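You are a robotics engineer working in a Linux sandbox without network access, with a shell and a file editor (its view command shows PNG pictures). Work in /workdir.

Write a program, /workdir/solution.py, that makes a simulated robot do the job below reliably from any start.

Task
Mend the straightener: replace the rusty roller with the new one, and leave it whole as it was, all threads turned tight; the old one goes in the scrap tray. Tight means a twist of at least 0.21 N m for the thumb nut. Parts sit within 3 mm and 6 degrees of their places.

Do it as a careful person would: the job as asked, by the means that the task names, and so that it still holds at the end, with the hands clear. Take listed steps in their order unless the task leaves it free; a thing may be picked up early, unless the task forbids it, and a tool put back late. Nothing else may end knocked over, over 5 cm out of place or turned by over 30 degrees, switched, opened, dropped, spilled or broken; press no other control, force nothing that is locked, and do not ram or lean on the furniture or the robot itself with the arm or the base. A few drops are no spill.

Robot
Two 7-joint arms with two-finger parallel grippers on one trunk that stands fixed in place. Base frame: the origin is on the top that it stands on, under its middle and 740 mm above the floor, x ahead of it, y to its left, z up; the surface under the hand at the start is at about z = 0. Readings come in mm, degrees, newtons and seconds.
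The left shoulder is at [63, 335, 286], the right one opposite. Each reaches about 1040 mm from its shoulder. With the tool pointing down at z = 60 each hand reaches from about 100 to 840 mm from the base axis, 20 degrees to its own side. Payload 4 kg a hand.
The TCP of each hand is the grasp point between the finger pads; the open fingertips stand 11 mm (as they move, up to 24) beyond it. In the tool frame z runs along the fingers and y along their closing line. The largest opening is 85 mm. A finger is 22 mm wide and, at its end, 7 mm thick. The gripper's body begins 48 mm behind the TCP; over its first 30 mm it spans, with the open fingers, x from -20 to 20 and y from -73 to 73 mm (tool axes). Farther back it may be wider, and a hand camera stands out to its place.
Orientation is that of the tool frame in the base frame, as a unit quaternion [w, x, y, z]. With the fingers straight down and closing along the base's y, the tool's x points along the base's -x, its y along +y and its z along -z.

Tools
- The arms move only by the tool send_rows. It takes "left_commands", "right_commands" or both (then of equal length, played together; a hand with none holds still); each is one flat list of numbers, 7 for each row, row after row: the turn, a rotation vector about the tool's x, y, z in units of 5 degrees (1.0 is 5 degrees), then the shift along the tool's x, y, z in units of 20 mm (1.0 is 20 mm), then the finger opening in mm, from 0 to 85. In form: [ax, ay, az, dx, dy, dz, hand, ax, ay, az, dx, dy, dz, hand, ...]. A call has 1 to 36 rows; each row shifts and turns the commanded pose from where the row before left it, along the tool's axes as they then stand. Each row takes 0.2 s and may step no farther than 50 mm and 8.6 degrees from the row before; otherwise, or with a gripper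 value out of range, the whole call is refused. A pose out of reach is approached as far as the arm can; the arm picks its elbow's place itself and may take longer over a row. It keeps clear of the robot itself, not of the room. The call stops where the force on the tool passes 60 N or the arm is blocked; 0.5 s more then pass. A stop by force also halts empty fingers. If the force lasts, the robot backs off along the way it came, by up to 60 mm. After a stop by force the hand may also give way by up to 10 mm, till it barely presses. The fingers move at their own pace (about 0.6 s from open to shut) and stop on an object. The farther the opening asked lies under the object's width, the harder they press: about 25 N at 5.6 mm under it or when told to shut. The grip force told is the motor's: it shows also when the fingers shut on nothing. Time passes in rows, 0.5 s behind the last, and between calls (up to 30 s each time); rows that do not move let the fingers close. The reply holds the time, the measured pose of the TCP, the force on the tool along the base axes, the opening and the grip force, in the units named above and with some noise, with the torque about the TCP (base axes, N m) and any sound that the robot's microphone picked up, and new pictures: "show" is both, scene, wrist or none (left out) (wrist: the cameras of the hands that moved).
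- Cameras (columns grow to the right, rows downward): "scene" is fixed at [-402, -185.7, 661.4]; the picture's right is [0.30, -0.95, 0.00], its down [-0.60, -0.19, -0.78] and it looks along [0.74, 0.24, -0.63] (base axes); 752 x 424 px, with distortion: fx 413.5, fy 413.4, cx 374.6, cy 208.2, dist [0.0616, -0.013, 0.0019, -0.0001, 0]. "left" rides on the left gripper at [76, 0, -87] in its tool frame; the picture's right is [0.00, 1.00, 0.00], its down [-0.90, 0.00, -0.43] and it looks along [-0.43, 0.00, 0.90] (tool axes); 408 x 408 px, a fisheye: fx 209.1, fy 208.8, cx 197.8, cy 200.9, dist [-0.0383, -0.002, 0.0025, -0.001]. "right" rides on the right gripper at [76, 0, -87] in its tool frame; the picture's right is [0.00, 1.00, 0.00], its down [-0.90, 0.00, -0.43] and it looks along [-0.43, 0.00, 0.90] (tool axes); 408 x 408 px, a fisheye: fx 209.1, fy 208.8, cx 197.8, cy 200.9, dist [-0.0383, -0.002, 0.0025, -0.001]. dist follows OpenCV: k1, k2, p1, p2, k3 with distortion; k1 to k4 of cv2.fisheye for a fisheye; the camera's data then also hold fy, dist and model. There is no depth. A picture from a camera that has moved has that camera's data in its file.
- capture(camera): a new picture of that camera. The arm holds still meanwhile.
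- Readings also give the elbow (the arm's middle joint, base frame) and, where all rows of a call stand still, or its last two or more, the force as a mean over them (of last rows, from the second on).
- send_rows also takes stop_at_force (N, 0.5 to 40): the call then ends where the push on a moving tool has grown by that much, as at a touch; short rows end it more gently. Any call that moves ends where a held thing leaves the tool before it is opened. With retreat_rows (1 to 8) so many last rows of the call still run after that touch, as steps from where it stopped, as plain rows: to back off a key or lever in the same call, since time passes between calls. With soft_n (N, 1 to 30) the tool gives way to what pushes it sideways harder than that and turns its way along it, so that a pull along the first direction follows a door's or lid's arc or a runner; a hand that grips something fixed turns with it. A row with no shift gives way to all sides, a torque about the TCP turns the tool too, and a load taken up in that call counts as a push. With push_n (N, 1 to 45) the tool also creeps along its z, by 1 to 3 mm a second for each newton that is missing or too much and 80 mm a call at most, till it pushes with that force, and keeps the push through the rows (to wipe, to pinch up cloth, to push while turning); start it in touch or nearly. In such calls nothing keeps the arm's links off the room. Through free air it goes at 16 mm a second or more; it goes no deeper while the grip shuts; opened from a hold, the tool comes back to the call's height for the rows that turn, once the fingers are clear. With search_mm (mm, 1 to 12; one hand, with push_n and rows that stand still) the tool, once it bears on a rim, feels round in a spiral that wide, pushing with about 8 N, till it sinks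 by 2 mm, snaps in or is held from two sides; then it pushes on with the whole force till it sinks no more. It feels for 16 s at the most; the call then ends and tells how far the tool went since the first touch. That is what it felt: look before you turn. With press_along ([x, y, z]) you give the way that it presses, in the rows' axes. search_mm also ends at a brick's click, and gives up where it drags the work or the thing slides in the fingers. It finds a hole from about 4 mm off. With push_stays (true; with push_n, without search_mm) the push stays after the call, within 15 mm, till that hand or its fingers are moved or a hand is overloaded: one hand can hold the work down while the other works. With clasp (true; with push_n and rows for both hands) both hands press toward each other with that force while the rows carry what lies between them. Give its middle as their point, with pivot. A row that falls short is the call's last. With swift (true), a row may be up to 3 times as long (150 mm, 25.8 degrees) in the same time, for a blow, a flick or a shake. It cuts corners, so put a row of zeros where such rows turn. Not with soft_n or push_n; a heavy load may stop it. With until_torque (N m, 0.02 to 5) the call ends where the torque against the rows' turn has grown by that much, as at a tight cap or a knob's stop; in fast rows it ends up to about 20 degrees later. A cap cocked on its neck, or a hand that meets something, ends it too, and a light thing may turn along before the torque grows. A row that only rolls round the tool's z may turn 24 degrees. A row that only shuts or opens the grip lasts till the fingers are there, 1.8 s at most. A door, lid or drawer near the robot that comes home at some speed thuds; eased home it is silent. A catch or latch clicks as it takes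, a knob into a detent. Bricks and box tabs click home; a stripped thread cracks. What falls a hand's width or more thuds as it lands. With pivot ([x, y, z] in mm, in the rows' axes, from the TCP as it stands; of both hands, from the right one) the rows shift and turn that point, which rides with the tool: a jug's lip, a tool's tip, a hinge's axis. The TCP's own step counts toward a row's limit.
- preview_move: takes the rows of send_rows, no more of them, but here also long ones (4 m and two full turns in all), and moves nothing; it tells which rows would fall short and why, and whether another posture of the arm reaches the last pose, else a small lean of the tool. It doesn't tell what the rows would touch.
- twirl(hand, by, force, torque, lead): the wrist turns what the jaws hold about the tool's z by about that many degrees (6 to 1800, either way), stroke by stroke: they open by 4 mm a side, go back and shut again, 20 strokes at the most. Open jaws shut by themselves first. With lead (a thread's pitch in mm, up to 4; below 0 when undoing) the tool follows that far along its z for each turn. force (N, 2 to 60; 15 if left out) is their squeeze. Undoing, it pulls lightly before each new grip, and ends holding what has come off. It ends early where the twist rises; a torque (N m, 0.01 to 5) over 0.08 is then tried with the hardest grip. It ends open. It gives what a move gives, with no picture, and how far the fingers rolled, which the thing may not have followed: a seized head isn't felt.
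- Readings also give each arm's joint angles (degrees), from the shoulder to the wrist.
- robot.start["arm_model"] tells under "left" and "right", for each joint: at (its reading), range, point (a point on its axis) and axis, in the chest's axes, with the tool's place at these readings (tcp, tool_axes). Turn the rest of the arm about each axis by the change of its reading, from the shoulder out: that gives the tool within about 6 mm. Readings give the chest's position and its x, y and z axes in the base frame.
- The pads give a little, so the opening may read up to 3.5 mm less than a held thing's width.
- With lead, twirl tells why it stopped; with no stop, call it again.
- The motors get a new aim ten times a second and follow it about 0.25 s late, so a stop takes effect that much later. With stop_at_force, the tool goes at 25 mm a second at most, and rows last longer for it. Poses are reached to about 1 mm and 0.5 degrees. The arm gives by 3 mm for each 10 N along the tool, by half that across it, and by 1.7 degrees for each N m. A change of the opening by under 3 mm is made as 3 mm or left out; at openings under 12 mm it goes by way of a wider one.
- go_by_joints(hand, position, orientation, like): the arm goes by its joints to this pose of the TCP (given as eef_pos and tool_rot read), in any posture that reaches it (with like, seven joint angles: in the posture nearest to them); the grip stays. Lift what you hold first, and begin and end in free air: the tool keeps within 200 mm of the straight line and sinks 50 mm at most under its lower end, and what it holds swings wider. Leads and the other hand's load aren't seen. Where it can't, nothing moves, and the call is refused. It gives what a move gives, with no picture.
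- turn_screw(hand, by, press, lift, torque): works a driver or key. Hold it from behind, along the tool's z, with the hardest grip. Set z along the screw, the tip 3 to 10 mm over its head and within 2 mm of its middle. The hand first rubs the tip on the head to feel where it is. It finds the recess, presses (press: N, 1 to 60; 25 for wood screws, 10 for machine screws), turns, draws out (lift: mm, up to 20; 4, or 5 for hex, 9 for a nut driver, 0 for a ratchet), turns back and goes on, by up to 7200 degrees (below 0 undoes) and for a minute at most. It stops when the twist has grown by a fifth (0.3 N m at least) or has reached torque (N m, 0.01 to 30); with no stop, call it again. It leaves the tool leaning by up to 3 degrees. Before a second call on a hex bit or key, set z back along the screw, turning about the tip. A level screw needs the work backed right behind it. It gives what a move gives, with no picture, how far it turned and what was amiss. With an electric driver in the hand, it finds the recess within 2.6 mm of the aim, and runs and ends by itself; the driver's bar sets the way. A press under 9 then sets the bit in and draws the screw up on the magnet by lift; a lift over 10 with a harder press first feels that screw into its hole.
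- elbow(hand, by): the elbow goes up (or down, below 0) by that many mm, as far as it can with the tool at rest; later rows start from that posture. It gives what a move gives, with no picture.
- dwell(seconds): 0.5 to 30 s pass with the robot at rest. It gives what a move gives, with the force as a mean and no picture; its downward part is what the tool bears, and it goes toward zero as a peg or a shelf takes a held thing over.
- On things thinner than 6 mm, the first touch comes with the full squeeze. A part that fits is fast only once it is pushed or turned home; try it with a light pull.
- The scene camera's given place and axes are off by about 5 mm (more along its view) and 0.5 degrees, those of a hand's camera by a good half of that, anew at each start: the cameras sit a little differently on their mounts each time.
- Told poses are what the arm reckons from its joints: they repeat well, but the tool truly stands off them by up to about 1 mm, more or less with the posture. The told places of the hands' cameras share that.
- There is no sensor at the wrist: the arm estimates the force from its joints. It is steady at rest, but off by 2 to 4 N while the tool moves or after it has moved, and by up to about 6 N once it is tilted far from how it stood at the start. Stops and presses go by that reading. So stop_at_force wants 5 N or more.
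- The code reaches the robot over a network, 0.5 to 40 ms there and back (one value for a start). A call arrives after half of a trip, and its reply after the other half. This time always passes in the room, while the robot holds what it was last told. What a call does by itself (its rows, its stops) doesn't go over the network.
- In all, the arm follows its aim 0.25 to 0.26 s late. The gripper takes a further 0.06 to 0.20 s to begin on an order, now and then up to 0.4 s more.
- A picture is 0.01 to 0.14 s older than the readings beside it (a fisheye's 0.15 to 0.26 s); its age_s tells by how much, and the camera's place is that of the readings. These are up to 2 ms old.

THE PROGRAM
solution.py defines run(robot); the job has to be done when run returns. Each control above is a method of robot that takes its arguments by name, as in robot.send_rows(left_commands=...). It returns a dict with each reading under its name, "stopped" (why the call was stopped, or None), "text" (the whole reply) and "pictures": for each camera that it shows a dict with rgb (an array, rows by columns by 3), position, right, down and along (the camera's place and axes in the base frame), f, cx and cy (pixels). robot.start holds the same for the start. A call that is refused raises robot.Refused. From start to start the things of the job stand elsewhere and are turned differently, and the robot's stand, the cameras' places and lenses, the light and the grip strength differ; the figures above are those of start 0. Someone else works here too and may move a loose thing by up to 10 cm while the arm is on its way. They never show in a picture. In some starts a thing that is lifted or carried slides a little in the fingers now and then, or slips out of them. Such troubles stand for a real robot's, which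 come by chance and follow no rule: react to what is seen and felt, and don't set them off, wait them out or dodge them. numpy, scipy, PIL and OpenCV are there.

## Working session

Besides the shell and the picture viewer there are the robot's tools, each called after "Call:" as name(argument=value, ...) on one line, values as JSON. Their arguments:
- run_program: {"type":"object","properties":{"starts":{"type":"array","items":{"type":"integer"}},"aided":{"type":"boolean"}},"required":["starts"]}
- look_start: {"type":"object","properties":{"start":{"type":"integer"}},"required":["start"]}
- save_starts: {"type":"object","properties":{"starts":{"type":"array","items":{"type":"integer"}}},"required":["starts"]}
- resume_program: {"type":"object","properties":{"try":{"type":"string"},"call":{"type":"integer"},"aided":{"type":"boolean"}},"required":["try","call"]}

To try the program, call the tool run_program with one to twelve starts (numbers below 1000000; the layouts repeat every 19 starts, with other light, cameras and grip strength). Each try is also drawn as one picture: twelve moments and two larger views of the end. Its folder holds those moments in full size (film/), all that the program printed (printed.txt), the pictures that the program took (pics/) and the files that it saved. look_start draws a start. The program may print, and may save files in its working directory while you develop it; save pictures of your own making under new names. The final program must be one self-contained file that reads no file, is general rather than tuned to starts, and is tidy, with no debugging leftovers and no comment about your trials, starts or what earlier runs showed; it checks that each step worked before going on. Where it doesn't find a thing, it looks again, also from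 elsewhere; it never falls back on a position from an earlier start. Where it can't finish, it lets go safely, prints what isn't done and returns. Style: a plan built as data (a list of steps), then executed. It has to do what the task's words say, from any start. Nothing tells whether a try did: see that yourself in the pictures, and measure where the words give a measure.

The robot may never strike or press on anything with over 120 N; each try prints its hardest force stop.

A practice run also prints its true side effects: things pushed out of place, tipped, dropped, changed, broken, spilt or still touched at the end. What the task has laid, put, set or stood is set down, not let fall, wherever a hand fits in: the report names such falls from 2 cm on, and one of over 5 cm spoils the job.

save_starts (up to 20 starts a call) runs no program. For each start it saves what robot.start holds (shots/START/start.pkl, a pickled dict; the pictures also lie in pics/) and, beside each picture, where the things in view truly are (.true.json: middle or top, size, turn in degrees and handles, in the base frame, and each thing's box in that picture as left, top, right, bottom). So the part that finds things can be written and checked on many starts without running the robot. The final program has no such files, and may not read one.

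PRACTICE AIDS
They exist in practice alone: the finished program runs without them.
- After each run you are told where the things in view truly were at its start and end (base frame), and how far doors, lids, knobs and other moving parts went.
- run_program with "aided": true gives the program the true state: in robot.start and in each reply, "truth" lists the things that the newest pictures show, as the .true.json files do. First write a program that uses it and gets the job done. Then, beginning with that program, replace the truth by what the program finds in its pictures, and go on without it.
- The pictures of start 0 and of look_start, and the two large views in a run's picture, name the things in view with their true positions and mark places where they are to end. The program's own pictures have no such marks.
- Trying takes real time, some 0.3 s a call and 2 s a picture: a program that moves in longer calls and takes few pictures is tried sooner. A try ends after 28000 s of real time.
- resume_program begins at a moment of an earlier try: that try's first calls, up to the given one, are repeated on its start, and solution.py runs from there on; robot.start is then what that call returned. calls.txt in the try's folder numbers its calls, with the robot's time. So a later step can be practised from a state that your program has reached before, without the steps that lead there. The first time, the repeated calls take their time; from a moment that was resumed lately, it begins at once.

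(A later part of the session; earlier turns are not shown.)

View /workdir/dev/v.png

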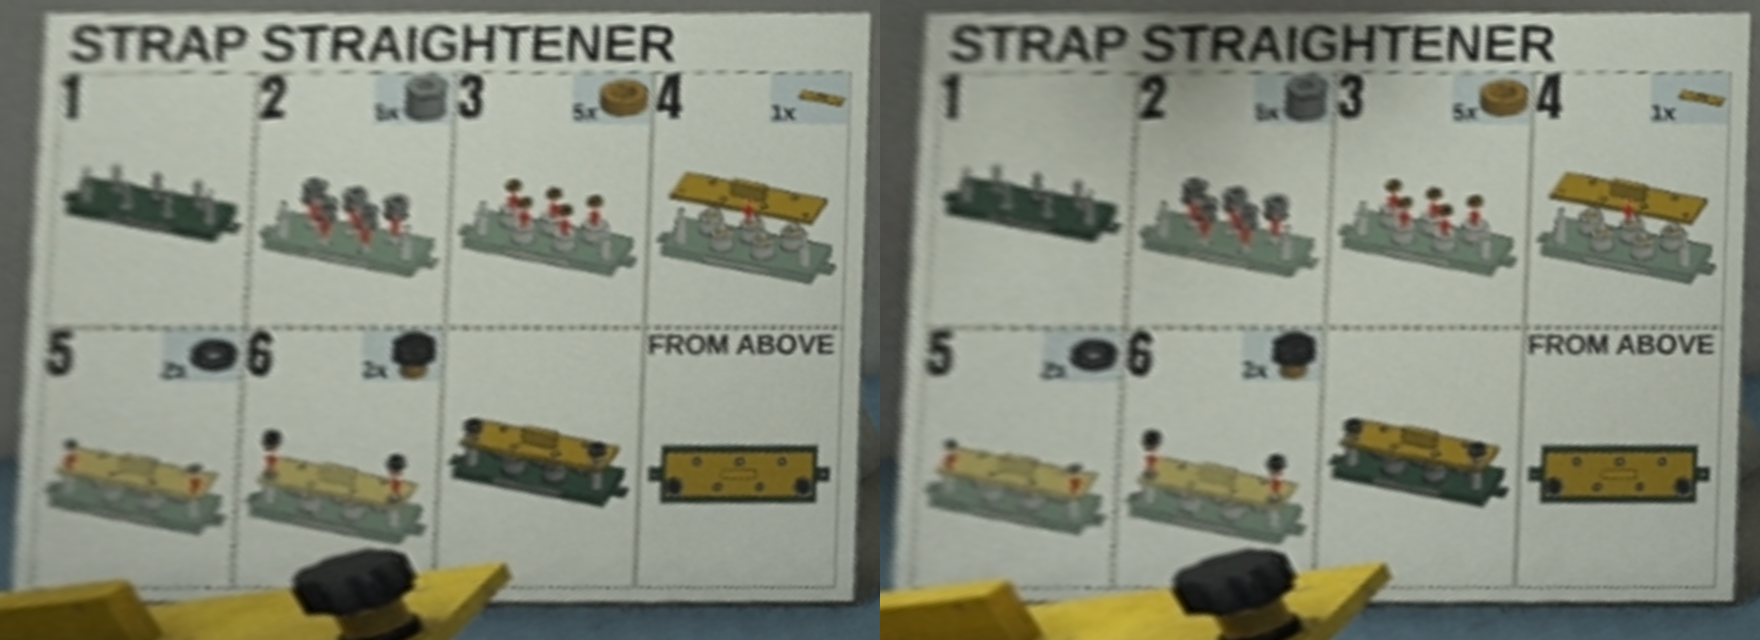

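```bash
cd /workdir/dev && ls -la src && cat build.sh && wc -l src/* && cat src/70_job.py
```

```text
total 116
drwxr-xr-x 2 agent agent  4096 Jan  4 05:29 .
drwxr-xr-x 4 agent agent  4096 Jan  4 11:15 ..
-rw-r--r-- 1 agent agent  6393 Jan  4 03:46 10_geometry.py
-rw-r--r-- 1 agent agent  9833 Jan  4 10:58 20_things.py
-rw-r--r-- 1 agent agent  4218 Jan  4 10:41 25_arm.py
-rw-r--r-- 1 agent agent 11407 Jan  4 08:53 30_vision.py
-rw-r--r-- 1 agent agent  7429 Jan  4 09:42 40_finding.py
-rw-r--r-- 1 agent agent  5901 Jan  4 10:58 50_hand.py
-rw-r--r-- 1 agent agent 15015 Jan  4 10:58 60_bench.py
-rw-r--r-- 1 agent agent 33874 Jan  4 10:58 70_job.py
#!/bin/sh
# build.sh out [extra]
cd /workdir/dev; python3 - "$@" <<'P'
import sys,glob
open(sys.argv[1],'w').write('\n\n'.join(open(f).read() for f in sorted(glob.glob('src/*.py'))+sys.argv[2:]))
P
  180 src/10_geometry.py
  196 src/20_things.py
   87 src/25_arm.py
  223 src/30_vision.py
  145 src/40_finding.py
  136 src/50_hand.py
  257 src/60_bench.py
  676 src/70_job.py
 1900 total
# ---------------------------------------------------------------- looking and moving

QUITE_SURE, SURE, FAIRLY_SURE = 0.65, 0.5, 0.38
SURVEY_HEIGHT, SEARCH_HEIGHT, CLEAR_HEIGHT, CLOSE_HEIGHT = 400.0, 190.0, 135.0, 90.0
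ATTEMPTS = 8
MOST_TURNS = 11
SNUG, TIGHT, AMPLY_TIGHT = 0.35, 0.4, 0.55  # N m as read: 0.21 are asked for, and readings stray by 0.1 or so


class Worker:
    """The robot at the bench: it looks, travels, takes things and sets them down."""

    def __init__(self, robot):
        readings = dict(robot.start)
        self.robot = robot
        self.hands = [Hand(robot, side, readings) for side in ("left", "right")]
        self.bench = Bench(self.hands)
        self.things = self.bench.things
        self.bench_colours, self.corrections = {}, {}   # for each camera
        self.pictures = []                              # of the bench before the work

    def picture(self, camera):
        picture = Picture(self.robot.capture(camera=camera)["pictures"][camera], self.bench_colours.get(camera),
                          self.corrections.get(camera, np.eye(4)), self.hands[0].body + self.hands[1].body + MAST)
        self.bench_colours[camera] = picture.bench
        return picture

    def look(self, hand):
        hand.rest()
        return self.picture(hand.side)

    def park(self, hand, *targets):
        """Take the hand out of the other one's way to the straightener and to the targets."""
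        if self.bench.frame is not None:
            targets += tuple(apply(self.bench.frame, [(-130, 0, 0), (130, 0, 0)]))
        for tool in self.bench.parking(hand, targets):
            if self.go(hand, tool):
                hand.parked = True
                return
        raise Trouble(f"the {hand.side} arm finds no place to wait")

    def go(self, hand, target):
        """Take a clear way to a pose in free air; return whether there was one."""
        route = self.bench.route(hand, target)
        if route:
            start, end = route
            hand.parked = False
            hand.move(start)
            hand.swing(end, hand.arm.solve(end))
            hand.move(target)
        return bool(route)

    def reach(self, hand, target):
        """Go to a pose in free air, once the other arm is out of the way; return whether there was a way."""
        if target is None:
            return False
        other = self.bench.other(hand)
        if other.parked and self.go(hand, target):
            return True
        self.park(other, target[:3, 3], hand.aim[:3, 3])
        return self.go(hand, target)

    def travel(self, hand, target):
        """Reach the target, by way of the space over the straightener if need be."""
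        if not self.reach(hand, target):
            self.reach(hand, self.bench.viewpoint(hand, self.bench.frame[:3, 3], SEARCH_HEIGHT))
            if not self.reach(hand, target):
                raise Trouble(f"the {hand.side} arm finds no clear way")

    def nearest_hand(self, point):
        return min(self.hands, key=lambda hand: abs(norm(point - hand.arm.foot) - 480) + 200 * hand.parked)

    def views(self, point, height):
        """Go to one viewpoint after another, first over the point, and yield the pictures taken there."""
        cells = grid(np.arange(-150, 900, 280), np.arange(-700, 701, 280), [0])
        cells = cells[depth_inside(self.bench.outline, cells) > 0]
        for over in [point, *sorted(cells, key=lambda cell: norm(cell - point))]:
            hand = self.nearest_hand(over)
            if self.reach(hand, self.bench.viewpoint(hand, over, height)):
                yield [self.look(hand), self.picture("scene")]

    def look_round(self, hand, stops, height):
        """Pictures from over each stop's point, the camera turned by its twist from the arm's outward line."""
        side = np.copysign(1, wrap(bearing(hand.aim[:3, 0]) - bearing(hand.aim[:3, 3] - hand.arm.foot)))
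        pictures = []
        for point, twist in stops:
            azimuths = bearing(point - hand.arm.foot) + side * twist + np.array([-15, 0, 15])
            if self.reach(hand, self.bench.viewpoint(hand, point, height, azimuths)):
                pictures.append(self.look(hand))
        return pictures

    def sight(self, thing, picture):
        """Note just where the picture shows the thing; return whether it is about where it should be."""
        place, sure = find_near(thing.kind, picture, thing.place, self.bench.solids(thing), 2 if thing.seated else 12)
        as_expected = not thing.seated and apart(place, thing.place) < 1.5
        thing.lost = sure < thing.kind.least_fit - 0.1 * as_expected
        if thing.lost:
            thing.seated, thing.fallen = False, not self.bench.stands(thing)
        elif thing.kind is PLATE or not thing.seated:
            thing.place = place
        return not thing.lost

    def search(self, thing, pictures, near=None):
        """The place at which the pictures most likely show the thing, and how sure that is."""
        bench, kind, blockers = self.bench, thing.kind, self.bench.solids(thing)
        if kind not in PATTERNS:
            places = [place for place in bench.resting_places(thing) if near is None or apart(place, near) < 60]
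            guesses = [guesses_in(picture, kind, places, blockers + bench.twin_lines(thing, picture.eye), bench.level)
                       for picture in pictures]
            if thing.fallen and thing.seat is not None:
                guesses.insert(0, [thing.seat, shift(z=kind.depth) @ thing.seat])
            return find_small(kind, pictures, itertools.chain(*guesses), blockers)
        heights = (0, PLATE_SEAT) if thing.fallen and kind is PLATE else (0,)
        place, sure = surest(find_large(kind, pictures, bench.level + height, blockers) for height in heights)
        if kind is PLATE:   # Its holes tell which way round it lies; in doubt it lies as it did.
            place = max(place, place @ turn(Z, 180), key=lambda way: (
                refine(kind, pictures[:1], way, blockers)[1] + 0.04 * way[:3, 0] @ thing.place[:3, 0]))
        return place, sure

    def examine(self, thing, place):
        """Look closely from two sides at what may be the thing; return how it lies and how sure that is."""
        point, height = place[:3, 3], CLOSE_HEIGHT + place[2, 3] - self.bench.level + thing.kind.height
        pictures = self.look_round(self.nearest_hand(point), [(point, 90), (point, -90)], height)
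        if not pictures:
            return place, 0.0
        found, sure = self.search(thing, pictures, place)
        if thing.fallen and len(pictures) > 1 and sure > 0:
            blockers = self.bench.solids(thing)
            askew, quality = find_askew(thing.kind, pictures, found, blockers)
            sunk = np.mean(blockers.distance(apply(askew, thing.kind.skin)) < -0.5) > 0.15
            if quality > max(sure + 0.2, 0.7) and not sunk:
                return askew, quality * colour_match(thing.kind, pictures[0], askew, blockers)
        return found, sure

    def find(self, thing, pictures=()):
        """Search for a thing in the pictures at hand, then from one viewpoint after another."""
        last = self.bench.frame if thing.place is None else thing.place
        views = self.views(last[:3, 3], SURVEY_HEIGHT if thing.kind in PATTERNS else SEARCH_HEIGHT)
        for view in filter(None, itertools.chain([pictures], views)):
            place, sure = self.search(thing, view)
            if thing.kind.width and sure > FAIRLY_SURE and (thing.fallen or sure < QUITE_SURE):
                place, sure = self.examine(thing, place)
            if sure > SURE:
                return thing.found_at(place)
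        thing.fallen = True
        raise Trouble(f"the {thing.name} is nowhere to be seen")

    def notice_moves(self, picture):
        """Find anew the loose things that the picture should show and doesn't; return whether there were any."""
        held, gone = [hand.held for hand in self.hands], []
        for thing in self.things.values():
            if thing.lost or thing.seated or thing in held or thing.kind is LEAFLET:
                continue
            blockers = sum((each.kind.body.at(each.place) for each in gone), self.bench.solids(thing))
            if (picture.scale(thing.place[:3, 3]) > 0.55
                    and Outline(picture, thing.kind, thing.place, blockers).share > 0.7
                    and find_near(thing.kind, picture, thing.place, blockers, 8.0)[1] < 0.8 * thing.kind.least_fit):
                thing.lost = True
                gone.append(thing)
        for thing in gone:
            self.find(thing, [picture])
        return bool(gone)

    def approach(self, hand, thing, grip):
        """Come over the thing with open fingers and see where it is; return the pose to grasp it at."""
        for number in range(4):
            believed = thing.place
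            tool = self.bench.stance(hand, thing, believed, grip)
            if tool is None:
                raise Trouble(f"the {thing.name} is out of the hand's reach")
            self.travel(hand, backed_off(tool, thing.kind.lift))
            picture = self.look(hand)
            if not self.sight(thing, picture):
                self.find(thing, [picture])
            elif apart(believed, thing.place) < 6 and (number or not self.notice_moves(picture)):
                if thing.kind is PLATE:
                    return thing.place @ inverse(grip)
                return pose(thing.place[:3, 3] - believed[:3, 3]) @ tool
        raise Trouble(f"the {thing.name} does not keep still")

    def grasp(self, hand, thing, tool):
        """Go down round the thing and shut the fingers on it."""
        kind = thing.kind
        short = hand.feel(tool, force=8)
        if short is not None:
            if short > 3:
                thing.lost = thing.fallen = not thing.seated
                raise Trouble(f"the fingers met something on their way round the {thing.name}")
            hand.move(backed_off(tool, short + 1.5))
        widths = [kind.width]
        if kind.tumbles and abs(tool[:3, 1] @ thing.place[:3, 2]) > 0.15:
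            widths += [kind.height, np.hypot(kind.width, kind.height)]
        hand.set_opening(min(widths) - kind.squeeze)
        if not min(widths) - 3.7 < hand.gap < max(widths) + 2.7:
            thing.lost = thing.fallen = not thing.seated
            raise Trouble(f"the fingers missed the {thing.name}")
        hand.held, hand.grip = thing, inverse(hand.tool) @ thing.place
        hand.grip[1, 3] -= apply(hand.grip, kind.height / 2 * Z)[1]

    def measure_grip(self, hand):
        """See just where between the fingers the thing is, even if it has slid down in them."""
        thing, picture = hand.held, self.look(hand)
        blockers = self.bench.solids(thing)
        place, sure = find_near(thing.kind, picture, thing.place, blockers, 3.0)
        if sure < FAIRLY_SURE or apart(place, thing.place) > 1.5:
            lower, quality = surest(refine(thing.kind, [picture], shift(z=-slide) @ thing.place, blockers,
                                           (0.1, 0.1, 5, 0, 0, 5)) for slide in range(0, 24, 3))
            if quality > sure - 0.05:
                place, sure = lower, quality
        if sure > FAIRLY_SURE:
            hand.grip, thing.place = inverse(hand.tool) @ place, place
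        return picture

    def take(self, hand, thing, grip):
        """Pick the thing up and lift it clear."""
        hand.set_opening(thing.kind.opening)
        self.grasp(hand, thing, self.approach(hand, thing, grip))
        self.lift(hand)

    def lift(self, hand):
        thing = hand.held
        if hand.follow(straight_line(hand.aim, backed_off(hand.aim, thing.kind.lift), 5, 2), stop_at_force=25):
            raise Trouble(f"the {thing.name} sticks")

    def hover(self, hand, place):
        """Carry the held thing over a place; return the pose to put it there, and a picture."""
        thing = hand.held
        tool = self.bench.stance(hand, thing, place, hand.grip)
        if tool is None:
            raise Trouble(f"the hand can't bring the {thing.name} there")
        self.travel(hand, backed_off(tool, thing.kind.lift))
        picture = self.measure_grip(hand)
        if thing.kind is PLATE:
            return place @ inverse(hand.grip), picture
        return pose((place - tool @ hand.grip)[:3, 3]) @ tool, picture

    def release(self, hand, place):
        """Let go, back off and see that the thing has stayed at about this place."""
        thing, hand.held = hand.held, None
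        thing.place = place
        hand.let_go(thing.kind)
        if not self.sight(thing, self.look(hand)):
            thing.fallen = True
            raise Trouble(f"the {thing.name} did not stay where it was put")

    def set_down(self, hand, holds=()):
        """Stand the held thing on a free part of the bench, from where these holds can take it again."""
        thing, heights = hand.held, [0.0]
        for number in range(5):
            place = self.bench.free_spot(thing, [(hand, hand.grip), *holds])
            tool, picture = self.hover(hand, place)
            if not number and self.notice_moves(picture):
                continue
            short = hand.feel(tool, force=7, beyond=12)
            if short is not None:
                # The same height at two places is the bench's, wherever the thing sits in the fingers.
                if np.abs(short - np.array(heights)).min() < 3.5:
                    return self.release(hand, place)
                heights.append(short)
            self.bench.shunned += thing.kind.body.at(place)
            hand.move(backed_off(tool, thing.kind.lift))
        raise Trouble(f"the {thing.name} finds no footing")

    def ways_to_take(self, thing):
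        """The holds by which the thing can be taken from where it is."""
        holds = self.bench.holds(thing, thing.place, UPRIGHT if thing.seated else ANY_TILT)
        if not holds and not thing.seated and thing.kind is not PLATE:
            holds = self.bench.makeshift_holds(thing)
< truncated lines 296-405 >
... min((place, place @ turn(Z, 180)), key=lambda each: sum(
            picture.at(picture.likeness("yellow"), apply(each, studs)).sum() for picture in overhead))
        self.place_straightener(place @ shift(z=-PLATE_SEAT))
        self.find(self.things["leaflet"], self.pictures)
        nuts = self.things["first nut"], self.things["second nut"]
        ease = {each: min(bench.best_turner(each, nut)[1] - abs(norm(nut.seat[:3, 3] - each.arm.foot) - 450) / 10
                          for nut in nuts) + 10 * (each is hand) for each in self.hands}
        self.hands.sort(key=ease.get, reverse=True)

    def place_straightener(self, frame):
        self.bench.frame, self.bench.level = frame, frame[2, 3]
        seats = {"plate": (0, 0, PLATE_SEAT)}
        for which, stud in zip(("first", "second"), STUDS):
            seats[f"{which} washer"], seats[f"{which} nut"] = (*stud, PLATE_TOP), (*stud, WASHER_TOP)
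        for name, thing in self.things.items():
            if name in seats:
                thing.place = thing.seat = frame @ shift(*seats[name])
                thing.seated, thing.lost = True, False
            elif not thing.lost:
                thing.place = shift(z=frame[2, 3] - thing.place[2, 3]) @ thing.place

    def measure(self):
        """Feel the straightener's height, then learn its place and the hand camera's error from all sides."""
        bench, hand, plate = self.bench, self.hands[0], self.things["plate"]
        top = apply(plate.place, PLATE.height * Z)
        stops = zip(apply(plate.place, np.outer([60, -60, 60, -60], X)), (130, 50, -50, -130))
        pictures = self.look_round(hand, stops, 150)
        hand.set_opening(0)
        self.travel(hand, bench.viewpoint(hand, top, 150, bearing(hand.aim[:3, 0]) + np.arange(-30, 31, 15)))
        touch = pose(top + finger_reach(0) * Z, hand.aim[:3, :3])
        higher = hand.feel(touch, force=7, beyond=18, slow=15)
        hand.move(backed_off(hand.aim, 30))
        if higher is None or higher > 20:
            raise Trouble("the plate's handle is not where it was seen")
        place = shift(z=higher) @ plate.place

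        def places_for(values):
            return [picture.camera @ inverse(picture.told @ motion(values[:6])) @ nudged(place, values[6:])
                    for picture in pictures]

        values = fit_outlines(PLATE, pictures, places_for, (3, 3, 3, 0.4, 0.4, 0.4, 5, 5, 0, 0, 0, 3),
                              bench.solids(plate), (14, 10, 7, 5, 3, 2, 2))
        qualities = [Outline(picture, PLATE, seen, bench.solids(plate)).quality()
                     for picture, seen in zip(pictures, places_for(values))]
        if len(qualities) < 2 or min(qualities) < QUITE_SURE:
            raise Trouble("the views of the plate do not agree")
        self.corrections[hand.side] = motion(values[:6])
        self.place_straightener(nudged(place, values[6:]) @ shift(z=-PLATE_SEAT))
        self.pictures = pictures + self.pictures

    def take_stock(self):
        """Find the tray and the new roller, and keep room free for the plate."""
        for name in ("tray", "new roller"):
            self.find(self.things[name], self.pictures)
        plate = self.things["plate"]
        spot = self.bench.free_spot(plate, [self.easiest_hold(plate)])
        self.bench.reserved = box((-153, 153), (-63, 63), (0, 30)).at(spot)

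    def plan_strokes(self, hand, nut):
        """The tilt and the grip with which to turn a nut, and the azimuths at the ends of a stroke."""
        tilt, sweep = self.bench.best_turner(hand, nut)
        if sweep < 20:
            raise Trouble(f"there is no room to turn the {nut.name}")
        return tilt, NUT.grip(tilt), *self.bench.stroke(hand, nut, NUT.grip(tilt))

    def sight_nut(self, nut, pictures, freedom):
        """Where on its stud the pictures show the nut."""
        guesses = [nut.seat @ shift(z=rise) @ turn(Z, spin) for rise in (0, 3, 6, 9) for spin in NUT.spins]
        place, sure = surest(refine(NUT, pictures, guess, self.bench.solids(nut), freedom) for guess in guesses)
        if sure < SURE:
            nut.went_missing()
            raise Trouble(f"the {nut.name} is not seen on its stud")
        return place

    def grasp_nut(self, hand, nut, grip, first, sweep):
        """See a nut on its stud from both ends of the stroke, and grasp it; return the tool's pose."""
        hand.set_opening(NUT.opening)
        self.travel(hand, backed_off(holding(nut.seat, grip, first + sweep / 2), NUT.lift))
        pictures = []
        for degrees in (sweep / 2, -sweep):
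            hand.follow(turning(hand.aim, nut.seat, degrees))
            pictures.append(self.look(hand))
        nut.place = self.sight_nut(nut, pictures, (2, 2, 3, 0, 0, 20))
        washer = self.things[nut.name.replace("nut", "washer")]
        nut.seat = shift(*nut.place[:2, 3], nut.seat[2, 3])
        washer.place = washer.seat = nut.seat @ shift(z=-WASHER.height)
        start = holding(nut.place, grip, first)
        self.grasp(hand, nut, start)
        hand.held = None
        return start

    def unscrew(self, name):
        """Turn a nut off its stud, stroke by stroke under a light pull, and stand it on the bench."""
        nut, hand = self.things[name], self.hands[0]
        if not nut.seated:
            return self.stand_on_bench(nut)
        _, grip, first, last = self.plan_strokes(hand, nut)
        sweep = last - first
        start = self.grasp_nut(hand, nut, grip, first, sweep)
        for _ in range(int(MOST_TURNS * 360 / sweep)):
            height, pulled = hand.tool[2, 3], backed_off(start, 4.5)
            hand.follow([pulled, *turning(pulled, nut.seat, sweep)])
            if hand.tool[2, 3] - height > 3:
                hand.held = nut
                hand.follow(turning(hand.aim, nut.seat, -sweep / 2))
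                self.lift(hand)
                return self.set_down(hand)
            start = backed_off(start, THREAD_PITCH * sweep / 360)
            self.grip_anew(hand, nut, start, sweep)
        raise Trouble(f"the {name} does not come off")

    def grip_anew(self, hand, nut, start, degrees):
        """Let go of a nut that has been turned so far from the start, roll back and take it again."""
        end = turned(start, nut.seat, degrees)
        hand.follow([end, NUT.opening, *turning(end, nut.seat, -degrees), NUT.width - NUT.squeeze])
        if abs(hand.gap - NUT.width) > 4:
            nut.went_missing()
            raise Trouble(f"the {nut.name} is gone from its stud")

    def take_off(self, name):
        self.stand_on_bench(self.things[name])

    def find_rust(self):
        """See which of the rollers is the rusty one."""
        bench, hand = self.bench, self.hands[0]
        self.travel(hand, bench.viewpoint(hand, bench.frame[:3, 3], 150))
        picture = self.look(hand)

        def rustiness(pin):
            tops = apply(bench.frame @ shift(*pin), rim(circle(17), ROLLER_TOP, 1)[:, 0])
            tops = tops[picture.shows(tops, bench.solids())]
            return np.median(picture.at(picture.chroma, tops) @ (1, -1)) if len(tops) else -1.0

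        *sound, rusty = sorted(PINS, key=rustiness)
        if rustiness(rusty) < rustiness(sound[-1]) + 0.15:
            raise Trouble("no roller looks rusty")
        bench.stacks = sound
        for name, height in (("rusty roller", BASE_TOP), ("collar", ROLLER_TOP)):
            thing = self.things[name]
            thing.place = thing.seat = bench.frame @ shift(*rusty, height)
            thing.seated, thing.lost = True, False
        self.things["new roller"].seat = self.things["rusty roller"].seat

    def scrap(self):
        """Stand the rusty roller in the tray."""
        bench, roller, tray = self.bench, self.things["rusty roller"], self.things["tray"]
        if (np.abs(apply(inverse(tray.place) @ roller.place, 15 * Z)) < (50, 40, 28)).all():
            return
        spots = [pose(offset + TRAY_FLOOR * Z) for offset in rosette((22, 8))]
        holds = (bench.holds(roller, tray.place @ spot, ANY_TILT) for spot in spots)
        hand = self.fetch(roller, next(filter(None, holds), {}))
        for _ in range(3):
            places = [tray.place @ spot for spot in spots]
            reached = (place for place in places if bench.stance(hand, roller, place, hand.grip) is not None)
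            place = next(reached, places[0])
            tool, picture = self.hover(hand, place)
            if apart(self.search(tray, [picture])[0], tray.place) < 40:
                break
            self.find(tray)
        short = hand.feel(tool, force=7, beyond=12)
        if short is None or short > 15:
            raise Trouble("the rusty roller does not reach the tray's floor")
        self.release(hand, place)

    def lower_onto_seat(self, hand, tool, depth, slack):
        """Lower the held part over its pin or stud, trying round about if it lands on top."""
        short = depth
        for offset in rosette((1.6, 6), (3.2, 10)):
            trial = pose(offset) @ tool
            hand.move(backed_off(trial, short + 5))
            short = hand.feel(trial, force=9, beyond=6, slow=short + 5)
            if short is None:
                break
            if short < slack:
                return backed_off(trial, short)
            hand.move(backed_off(hand.aim, 5))
        raise Trouble(f"the {hand.held.name} does not go onto its seat")

    def fit(self, name):
        """Put a part on its seat."""
        thing = self.things[name]
        if thing.seated:
            return
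        holds = self.bench.holds(thing, thing.seat, UPRIGHT)
        hand = self.fetch(thing, {key: hold for key, hold in holds.items() if hold[0] is self.hands[0]} or holds)
        tool, _ = self.hover(hand, thing.seat)
        self.lower_onto_seat(hand, tool, thing.kind.depth, slack=5)
        thing.seated = True
        self.release(hand, thing.seat)

    def screw_on(self, name):
        """Start a nut on its stud, run it down and tighten it."""
        nut, hand = self.things[name], self.hands[0]
        tilt, grip, last, first = self.plan_strokes(hand, nut)
        sweep = last - first
        if nut.seated:
            start = self.grasp_nut(hand, nut, grip, first, sweep)
        else:
            entry = nut.seat @ shift(z=THREAD_LENGTH)
            self.fetch(nut, {(abs(tilt), tilt, 0): (hand, grip)})
            start = holding(entry, grip, first)
            self.catch_thread(hand, entry, first, sweep)
        snug, unloaded = False, [hand.twist]
        for _ in range(int(MOST_TURNS * 360 / -sweep) + 4):
            done = sweep / 2 + wrap(bearing(hand.aim[:3, 0]) - first - sweep / 2)
            start = backed_off(start, THREAD_PITCH * done / 360)
            self.grip_anew(hand, nut, start, done)
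            unloaded.append(hand.twist)
            if snug and self.tighten(hand, nut, np.median(unloaded), sweep):
                break
            pressed = backed_off(start, THREAD_PITCH * sweep / 720)
            snug = not snug and hand.follow([pressed, *turning(pressed, nut.seat, sweep)], until_torque=SNUG)
        else:
            raise Trouble(f"the {name} does not get tight")
        hand.let_go(NUT)
        nut.place = self.sight_nut(nut, [self.look(hand)], (0, 0, 5, 0, 0, 20))
        if nut.place[2, 3] - nut.seat[2, 3] > 2:
            self.unscrew(name)
            raise Trouble(f"the {name} jammed before it was home")

    def catch_thread(self, hand, entry, first, sweep):
        """Set the held nut on its stud, turn it one stroke under a light push, and try it with a light pull."""
        nut = hand.held
        self.travel(hand, backed_off(holding(entry, hand.grip, first + sweep / 2), 20))
        hand.follow(turning(hand.aim, entry, -sweep / 2))
        self.measure_grip(hand)
        start = self.lower_onto_seat(hand, holding(entry, hand.grip, first), 3, slack=4)
        height, pressed = hand.tool[2, 3], backed_off(start, -2.5)
        hand.follow([pressed, *turning(pressed, entry, sweep)], until_torque=2 * SNUG)
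        hand.move(shift(z=height + 3.5 - hand.aim[2, 3]) @ hand.aim)
        if hand.tool[2, 3] - height > 2:
            raise Trouble(f"the {nut.name} has not caught the thread")
        hand.held, nut.seated = None, True
        hand.follow([backed_off(hand.aim, -4), NUT.opening])

    def tighten(self, hand, nut, unloaded, sweep):
        """Turn on by small steps, reading the twist at rest; return whether the nut is tight."""
        twists = [0.0, 0.0]
        for _ in range(min(int(-sweep / 3), 16)):
            hand.move(turned(hand.aim, nut.seat, -3))
            twists = sorted([*twists, hand.twist - unloaded])[-3:]
            if np.mean(twists) > AMPLY_TIGHT:
                break
        return np.mean(twists) > TIGHT

    def clear_hands(self):
        for hand in self.hands:
            if not hand.parked:
                self.park(hand)


# ---------------------------------------------------------------- the plan

PLAN = [
    ("find the straightener", Mechanic.overview),
    ("survey the bench", Mechanic.survey),
    ("measure the straightener", Mechanic.measure),
    ("find the tray and the new roller", Mechanic.take_stock),
    ("unscrew the first nut", Mechanic.unscrew, "first nut"),
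    ("take off the first washer", Mechanic.take_off, "first washer"),
    ("unscrew the second nut", Mechanic.unscrew, "second nut"),
    ("take off the second washer", Mechanic.take_off, "second washer"),
    ("take off the plate", Mechanic.take_off, "plate"),
    ("find the rusty roller", Mechanic.find_rust),
    ("take off its collar", Mechanic.take_off, "collar"),
    ("put the rusty roller in the scrap tray", Mechanic.scrap),
    ("fit the new roller", Mechanic.fit, "new roller"),
    ("put the collar back", Mechanic.fit, "collar"),
    ("put the plate back", Mechanic.fit, "plate"),
    ("put the first washer back", Mechanic.fit, "first washer"),
    ("put the second washer back", Mechanic.fit, "second washer"),
    ("screw the first nut tight", Mechanic.screw_on, "first nut"),
    ("screw the second nut tight", Mechanic.screw_on, "second nut"),
    ("take the hands clear", Mechanic.clear_hands),
]


def attempt(mechanic, title, action, *arguments):
    """Do one step, beginning anew after each trouble; return whether it got done."""
    for number in range(ATTEMPTS):
        try:
            if number:
                mechanic.recover()
            action(mechanic, *arguments)
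            return True
        except (Trouble, mechanic.robot.Refused) as trouble:
            print(f"While trying to {title}: {trouble}")
    return False


def run(robot):
    mechanic = Mechanic(robot)
    for number, step in enumerate(PLAN):
        if not attempt(mechanic, *step):
            attempt(mechanic, "free the hands", Mechanic.free_hands)
            attempt(mechanic, "let go", Mechanic.give_up)
            print("Not done:", "; ".join(title for title, *_ in PLAN[number:]))
            return
    print("The straightener is mended.")
```

```bash
cd /workdir/dev && sed -n 265,390p src/70_job.py
```

```text
        """The holds by which the thing can be taken from where it is."""
        holds = self.bench.holds(thing, thing.place, UPRIGHT if thing.seated else ANY_TILT)
        if not holds and not thing.seated and thing.kind is not PLATE:
            holds = self.bench.makeshift_holds(thing)
        if not holds:
            thing.lost = not thing.seated   # It may have been seen amiss.
            raise Trouble(f"no hand can take the {thing.name}")
        return holds

    def easiest_hold(self, thing):
        holds = self.ways_to_take(thing)
        return holds[min(holds)]

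    def stand_on_bench(self, thing):
        for _ in range(6):
            if self.bench.stands(thing):
                return
            hand, grip = self.easiest_hold(thing)
            self.take(hand, thing, grip)
            self.set_down(hand)
        raise Trouble(f"the {thing.name} can't be stood up")

    def fetch(self, thing, there):
        """Get the thing into a hand with one of these holds, by way of the bench if need be."""
        if slope(thing.place[:3, 2]) > 4:
            self.stand_on_bench(thing)
        if not there:
            raise Trouble(f"no hand can bring the {thing.name} to its place")
        here = self.ways_to_take(thing)
        both = here.keys() & there.keys()
        hand, grip = there[min(both or there)]
        if not both:
            helper, first_grip = here[min(here)]
            self.take(helper, thing, first_grip)
            self.set_down(helper, [(hand, grip)])
        self.take(hand, thing, grip)
        return hand

    def free_hands(self):
        """Set down or let go of whatever is held, and draw the fingers back from the work."""
        for hand in self.hands:
            if hand.held and hand.held.seated:
                hand.held = None
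            if not hand.held and hand.opening < hand.gap - 2:
                hand.set_opening(min(round(hand.gap) + 12, 85))
            low = self.bench.level + CLEAR_HEIGHT - hand.aim[2, 3]
            hand.move(backed_off(hand.aim, np.clip(low, 0, 60)))
            if hand.held:
                self.set_down(hand)

    def give_up(self):
        """Lower whatever is still held till it touches, and let go."""
        for hand in self.hands:
            if hand.held:
                kind = hand.held.kind
                hand.feel(shift(z=self.bench.level - hand.held.place[2, 3]) @ hand.aim, force=7, beyond=12)
                hand.held = None
                hand.let_go(kind)

    def recover(self):
        """After a trouble: free the hands, look at the place from above, and find whatever is missing."""
        self.free_hands()
        if self.things["leaflet"].lost:
            return
        pictures = []
        for hand in self.hands:
            if not hand.parked and self.reach(hand, self.bench.viewpoint(hand, hand.aim[:3, 3], SEARCH_HEIGHT)):
                pictures.append(self.look(hand))
                self.notice_moves(pictures[-1])
        for thing in self.things.values():
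            if thing.lost and thing.place is not None:
                self.find(thing, pictures)


# ---------------------------------------------------------------- the steps of the job

class Mechanic(Worker):
    """The steps of the job. Each may be begun anew after a Trouble."""

    def overview(self):
        """Raise both hands, and find the straightener and the extent of the bench."""
        bench, plate = self.bench, self.things["plate"]
        for hand in self.hands:
            outward = (hand.aim[:3, 3] - hand.arm.foot) * (1, 1, 0)
            over = hand.arm.foot + unit(outward) * min(norm(outward), level_reach(SURVEY_HEIGHT))
            hand.move(pose(over + max(hand.aim[2, 3], SURVEY_HEIGHT) * Z, hand.aim[:3, :3]))
        pictures = [*map(self.look, self.hands), self.picture("scene")]
        bench.outline = bench_outline(pictures, bench.level)
        views = self.views(350 * X, SURVEY_HEIGHT)
        place, sure = find_large(PLATE, pictures, bench.level + PLATE_SEAT)
        while sure < 0.4:
            view = next(views, None)
            if view is None:
                raise Trouble("the straightener is nowhere to be seen")
            pictures += view
            place, sure = find_large(PLATE, pictures, bench.level + PLATE_SEAT)
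        plate.place, plate.lost = place, False
        bench.frame = place @ shift(z=-PLATE_SEAT)
        self.pictures = pictures

    def survey(self):
        """From high over the straightener, see which way round it is and where the leaflet stands."""
        bench, plate = self.bench, self.things["plate"]
        middle = plate.place[:3, 3]
        hand = self.nearest_hand(middle)
        overhead = self.look_round(hand, [(middle, 150), (middle, 60)], SURVEY_HEIGHT)
        if not overhead:
            raise Trouble("no camera gets over the straightener")
        self.pictures = [*overhead, self.picture("scene"), *self.pictures]
        bench.outline = bench_outline(self.pictures, bench.level)

        place, _ = find_large(PLATE, overhead, bench.level + PLATE_SEAT)
        studs = np.column_stack([STUDS, [12, 12]])
        place = min((place, place @ turn(Z, 180)), key=lambda each: sum(
            picture.at(picture.likeness("yellow"), apply(each, studs)).sum() for picture in overhead))
        self.place_straightener(place @ shift(z=-PLATE_SEAT))
        self.find(self.things["leaflet"], self.pictures)
        nuts = self.things["first nut"], self.things["second nut"]
        ease = {each: min(bench.best_turner(each, nut)[1] - abs(norm(nut.seat[:3, 3] - each.arm.foot) - 450) / 10
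                          for nut in nuts) + 10 * (each is hand) for each in self.hands}
        self.hands.sort(key=ease.get, reverse=True)

    def place_straightener(self, frame):
        self.bench.frame, self.bench.level = frame, frame[2, 3]
        seats = {"plate": (0, 0, PLATE_SEAT)}
        for which, stud in zip(("first", "second"), STUDS):
```

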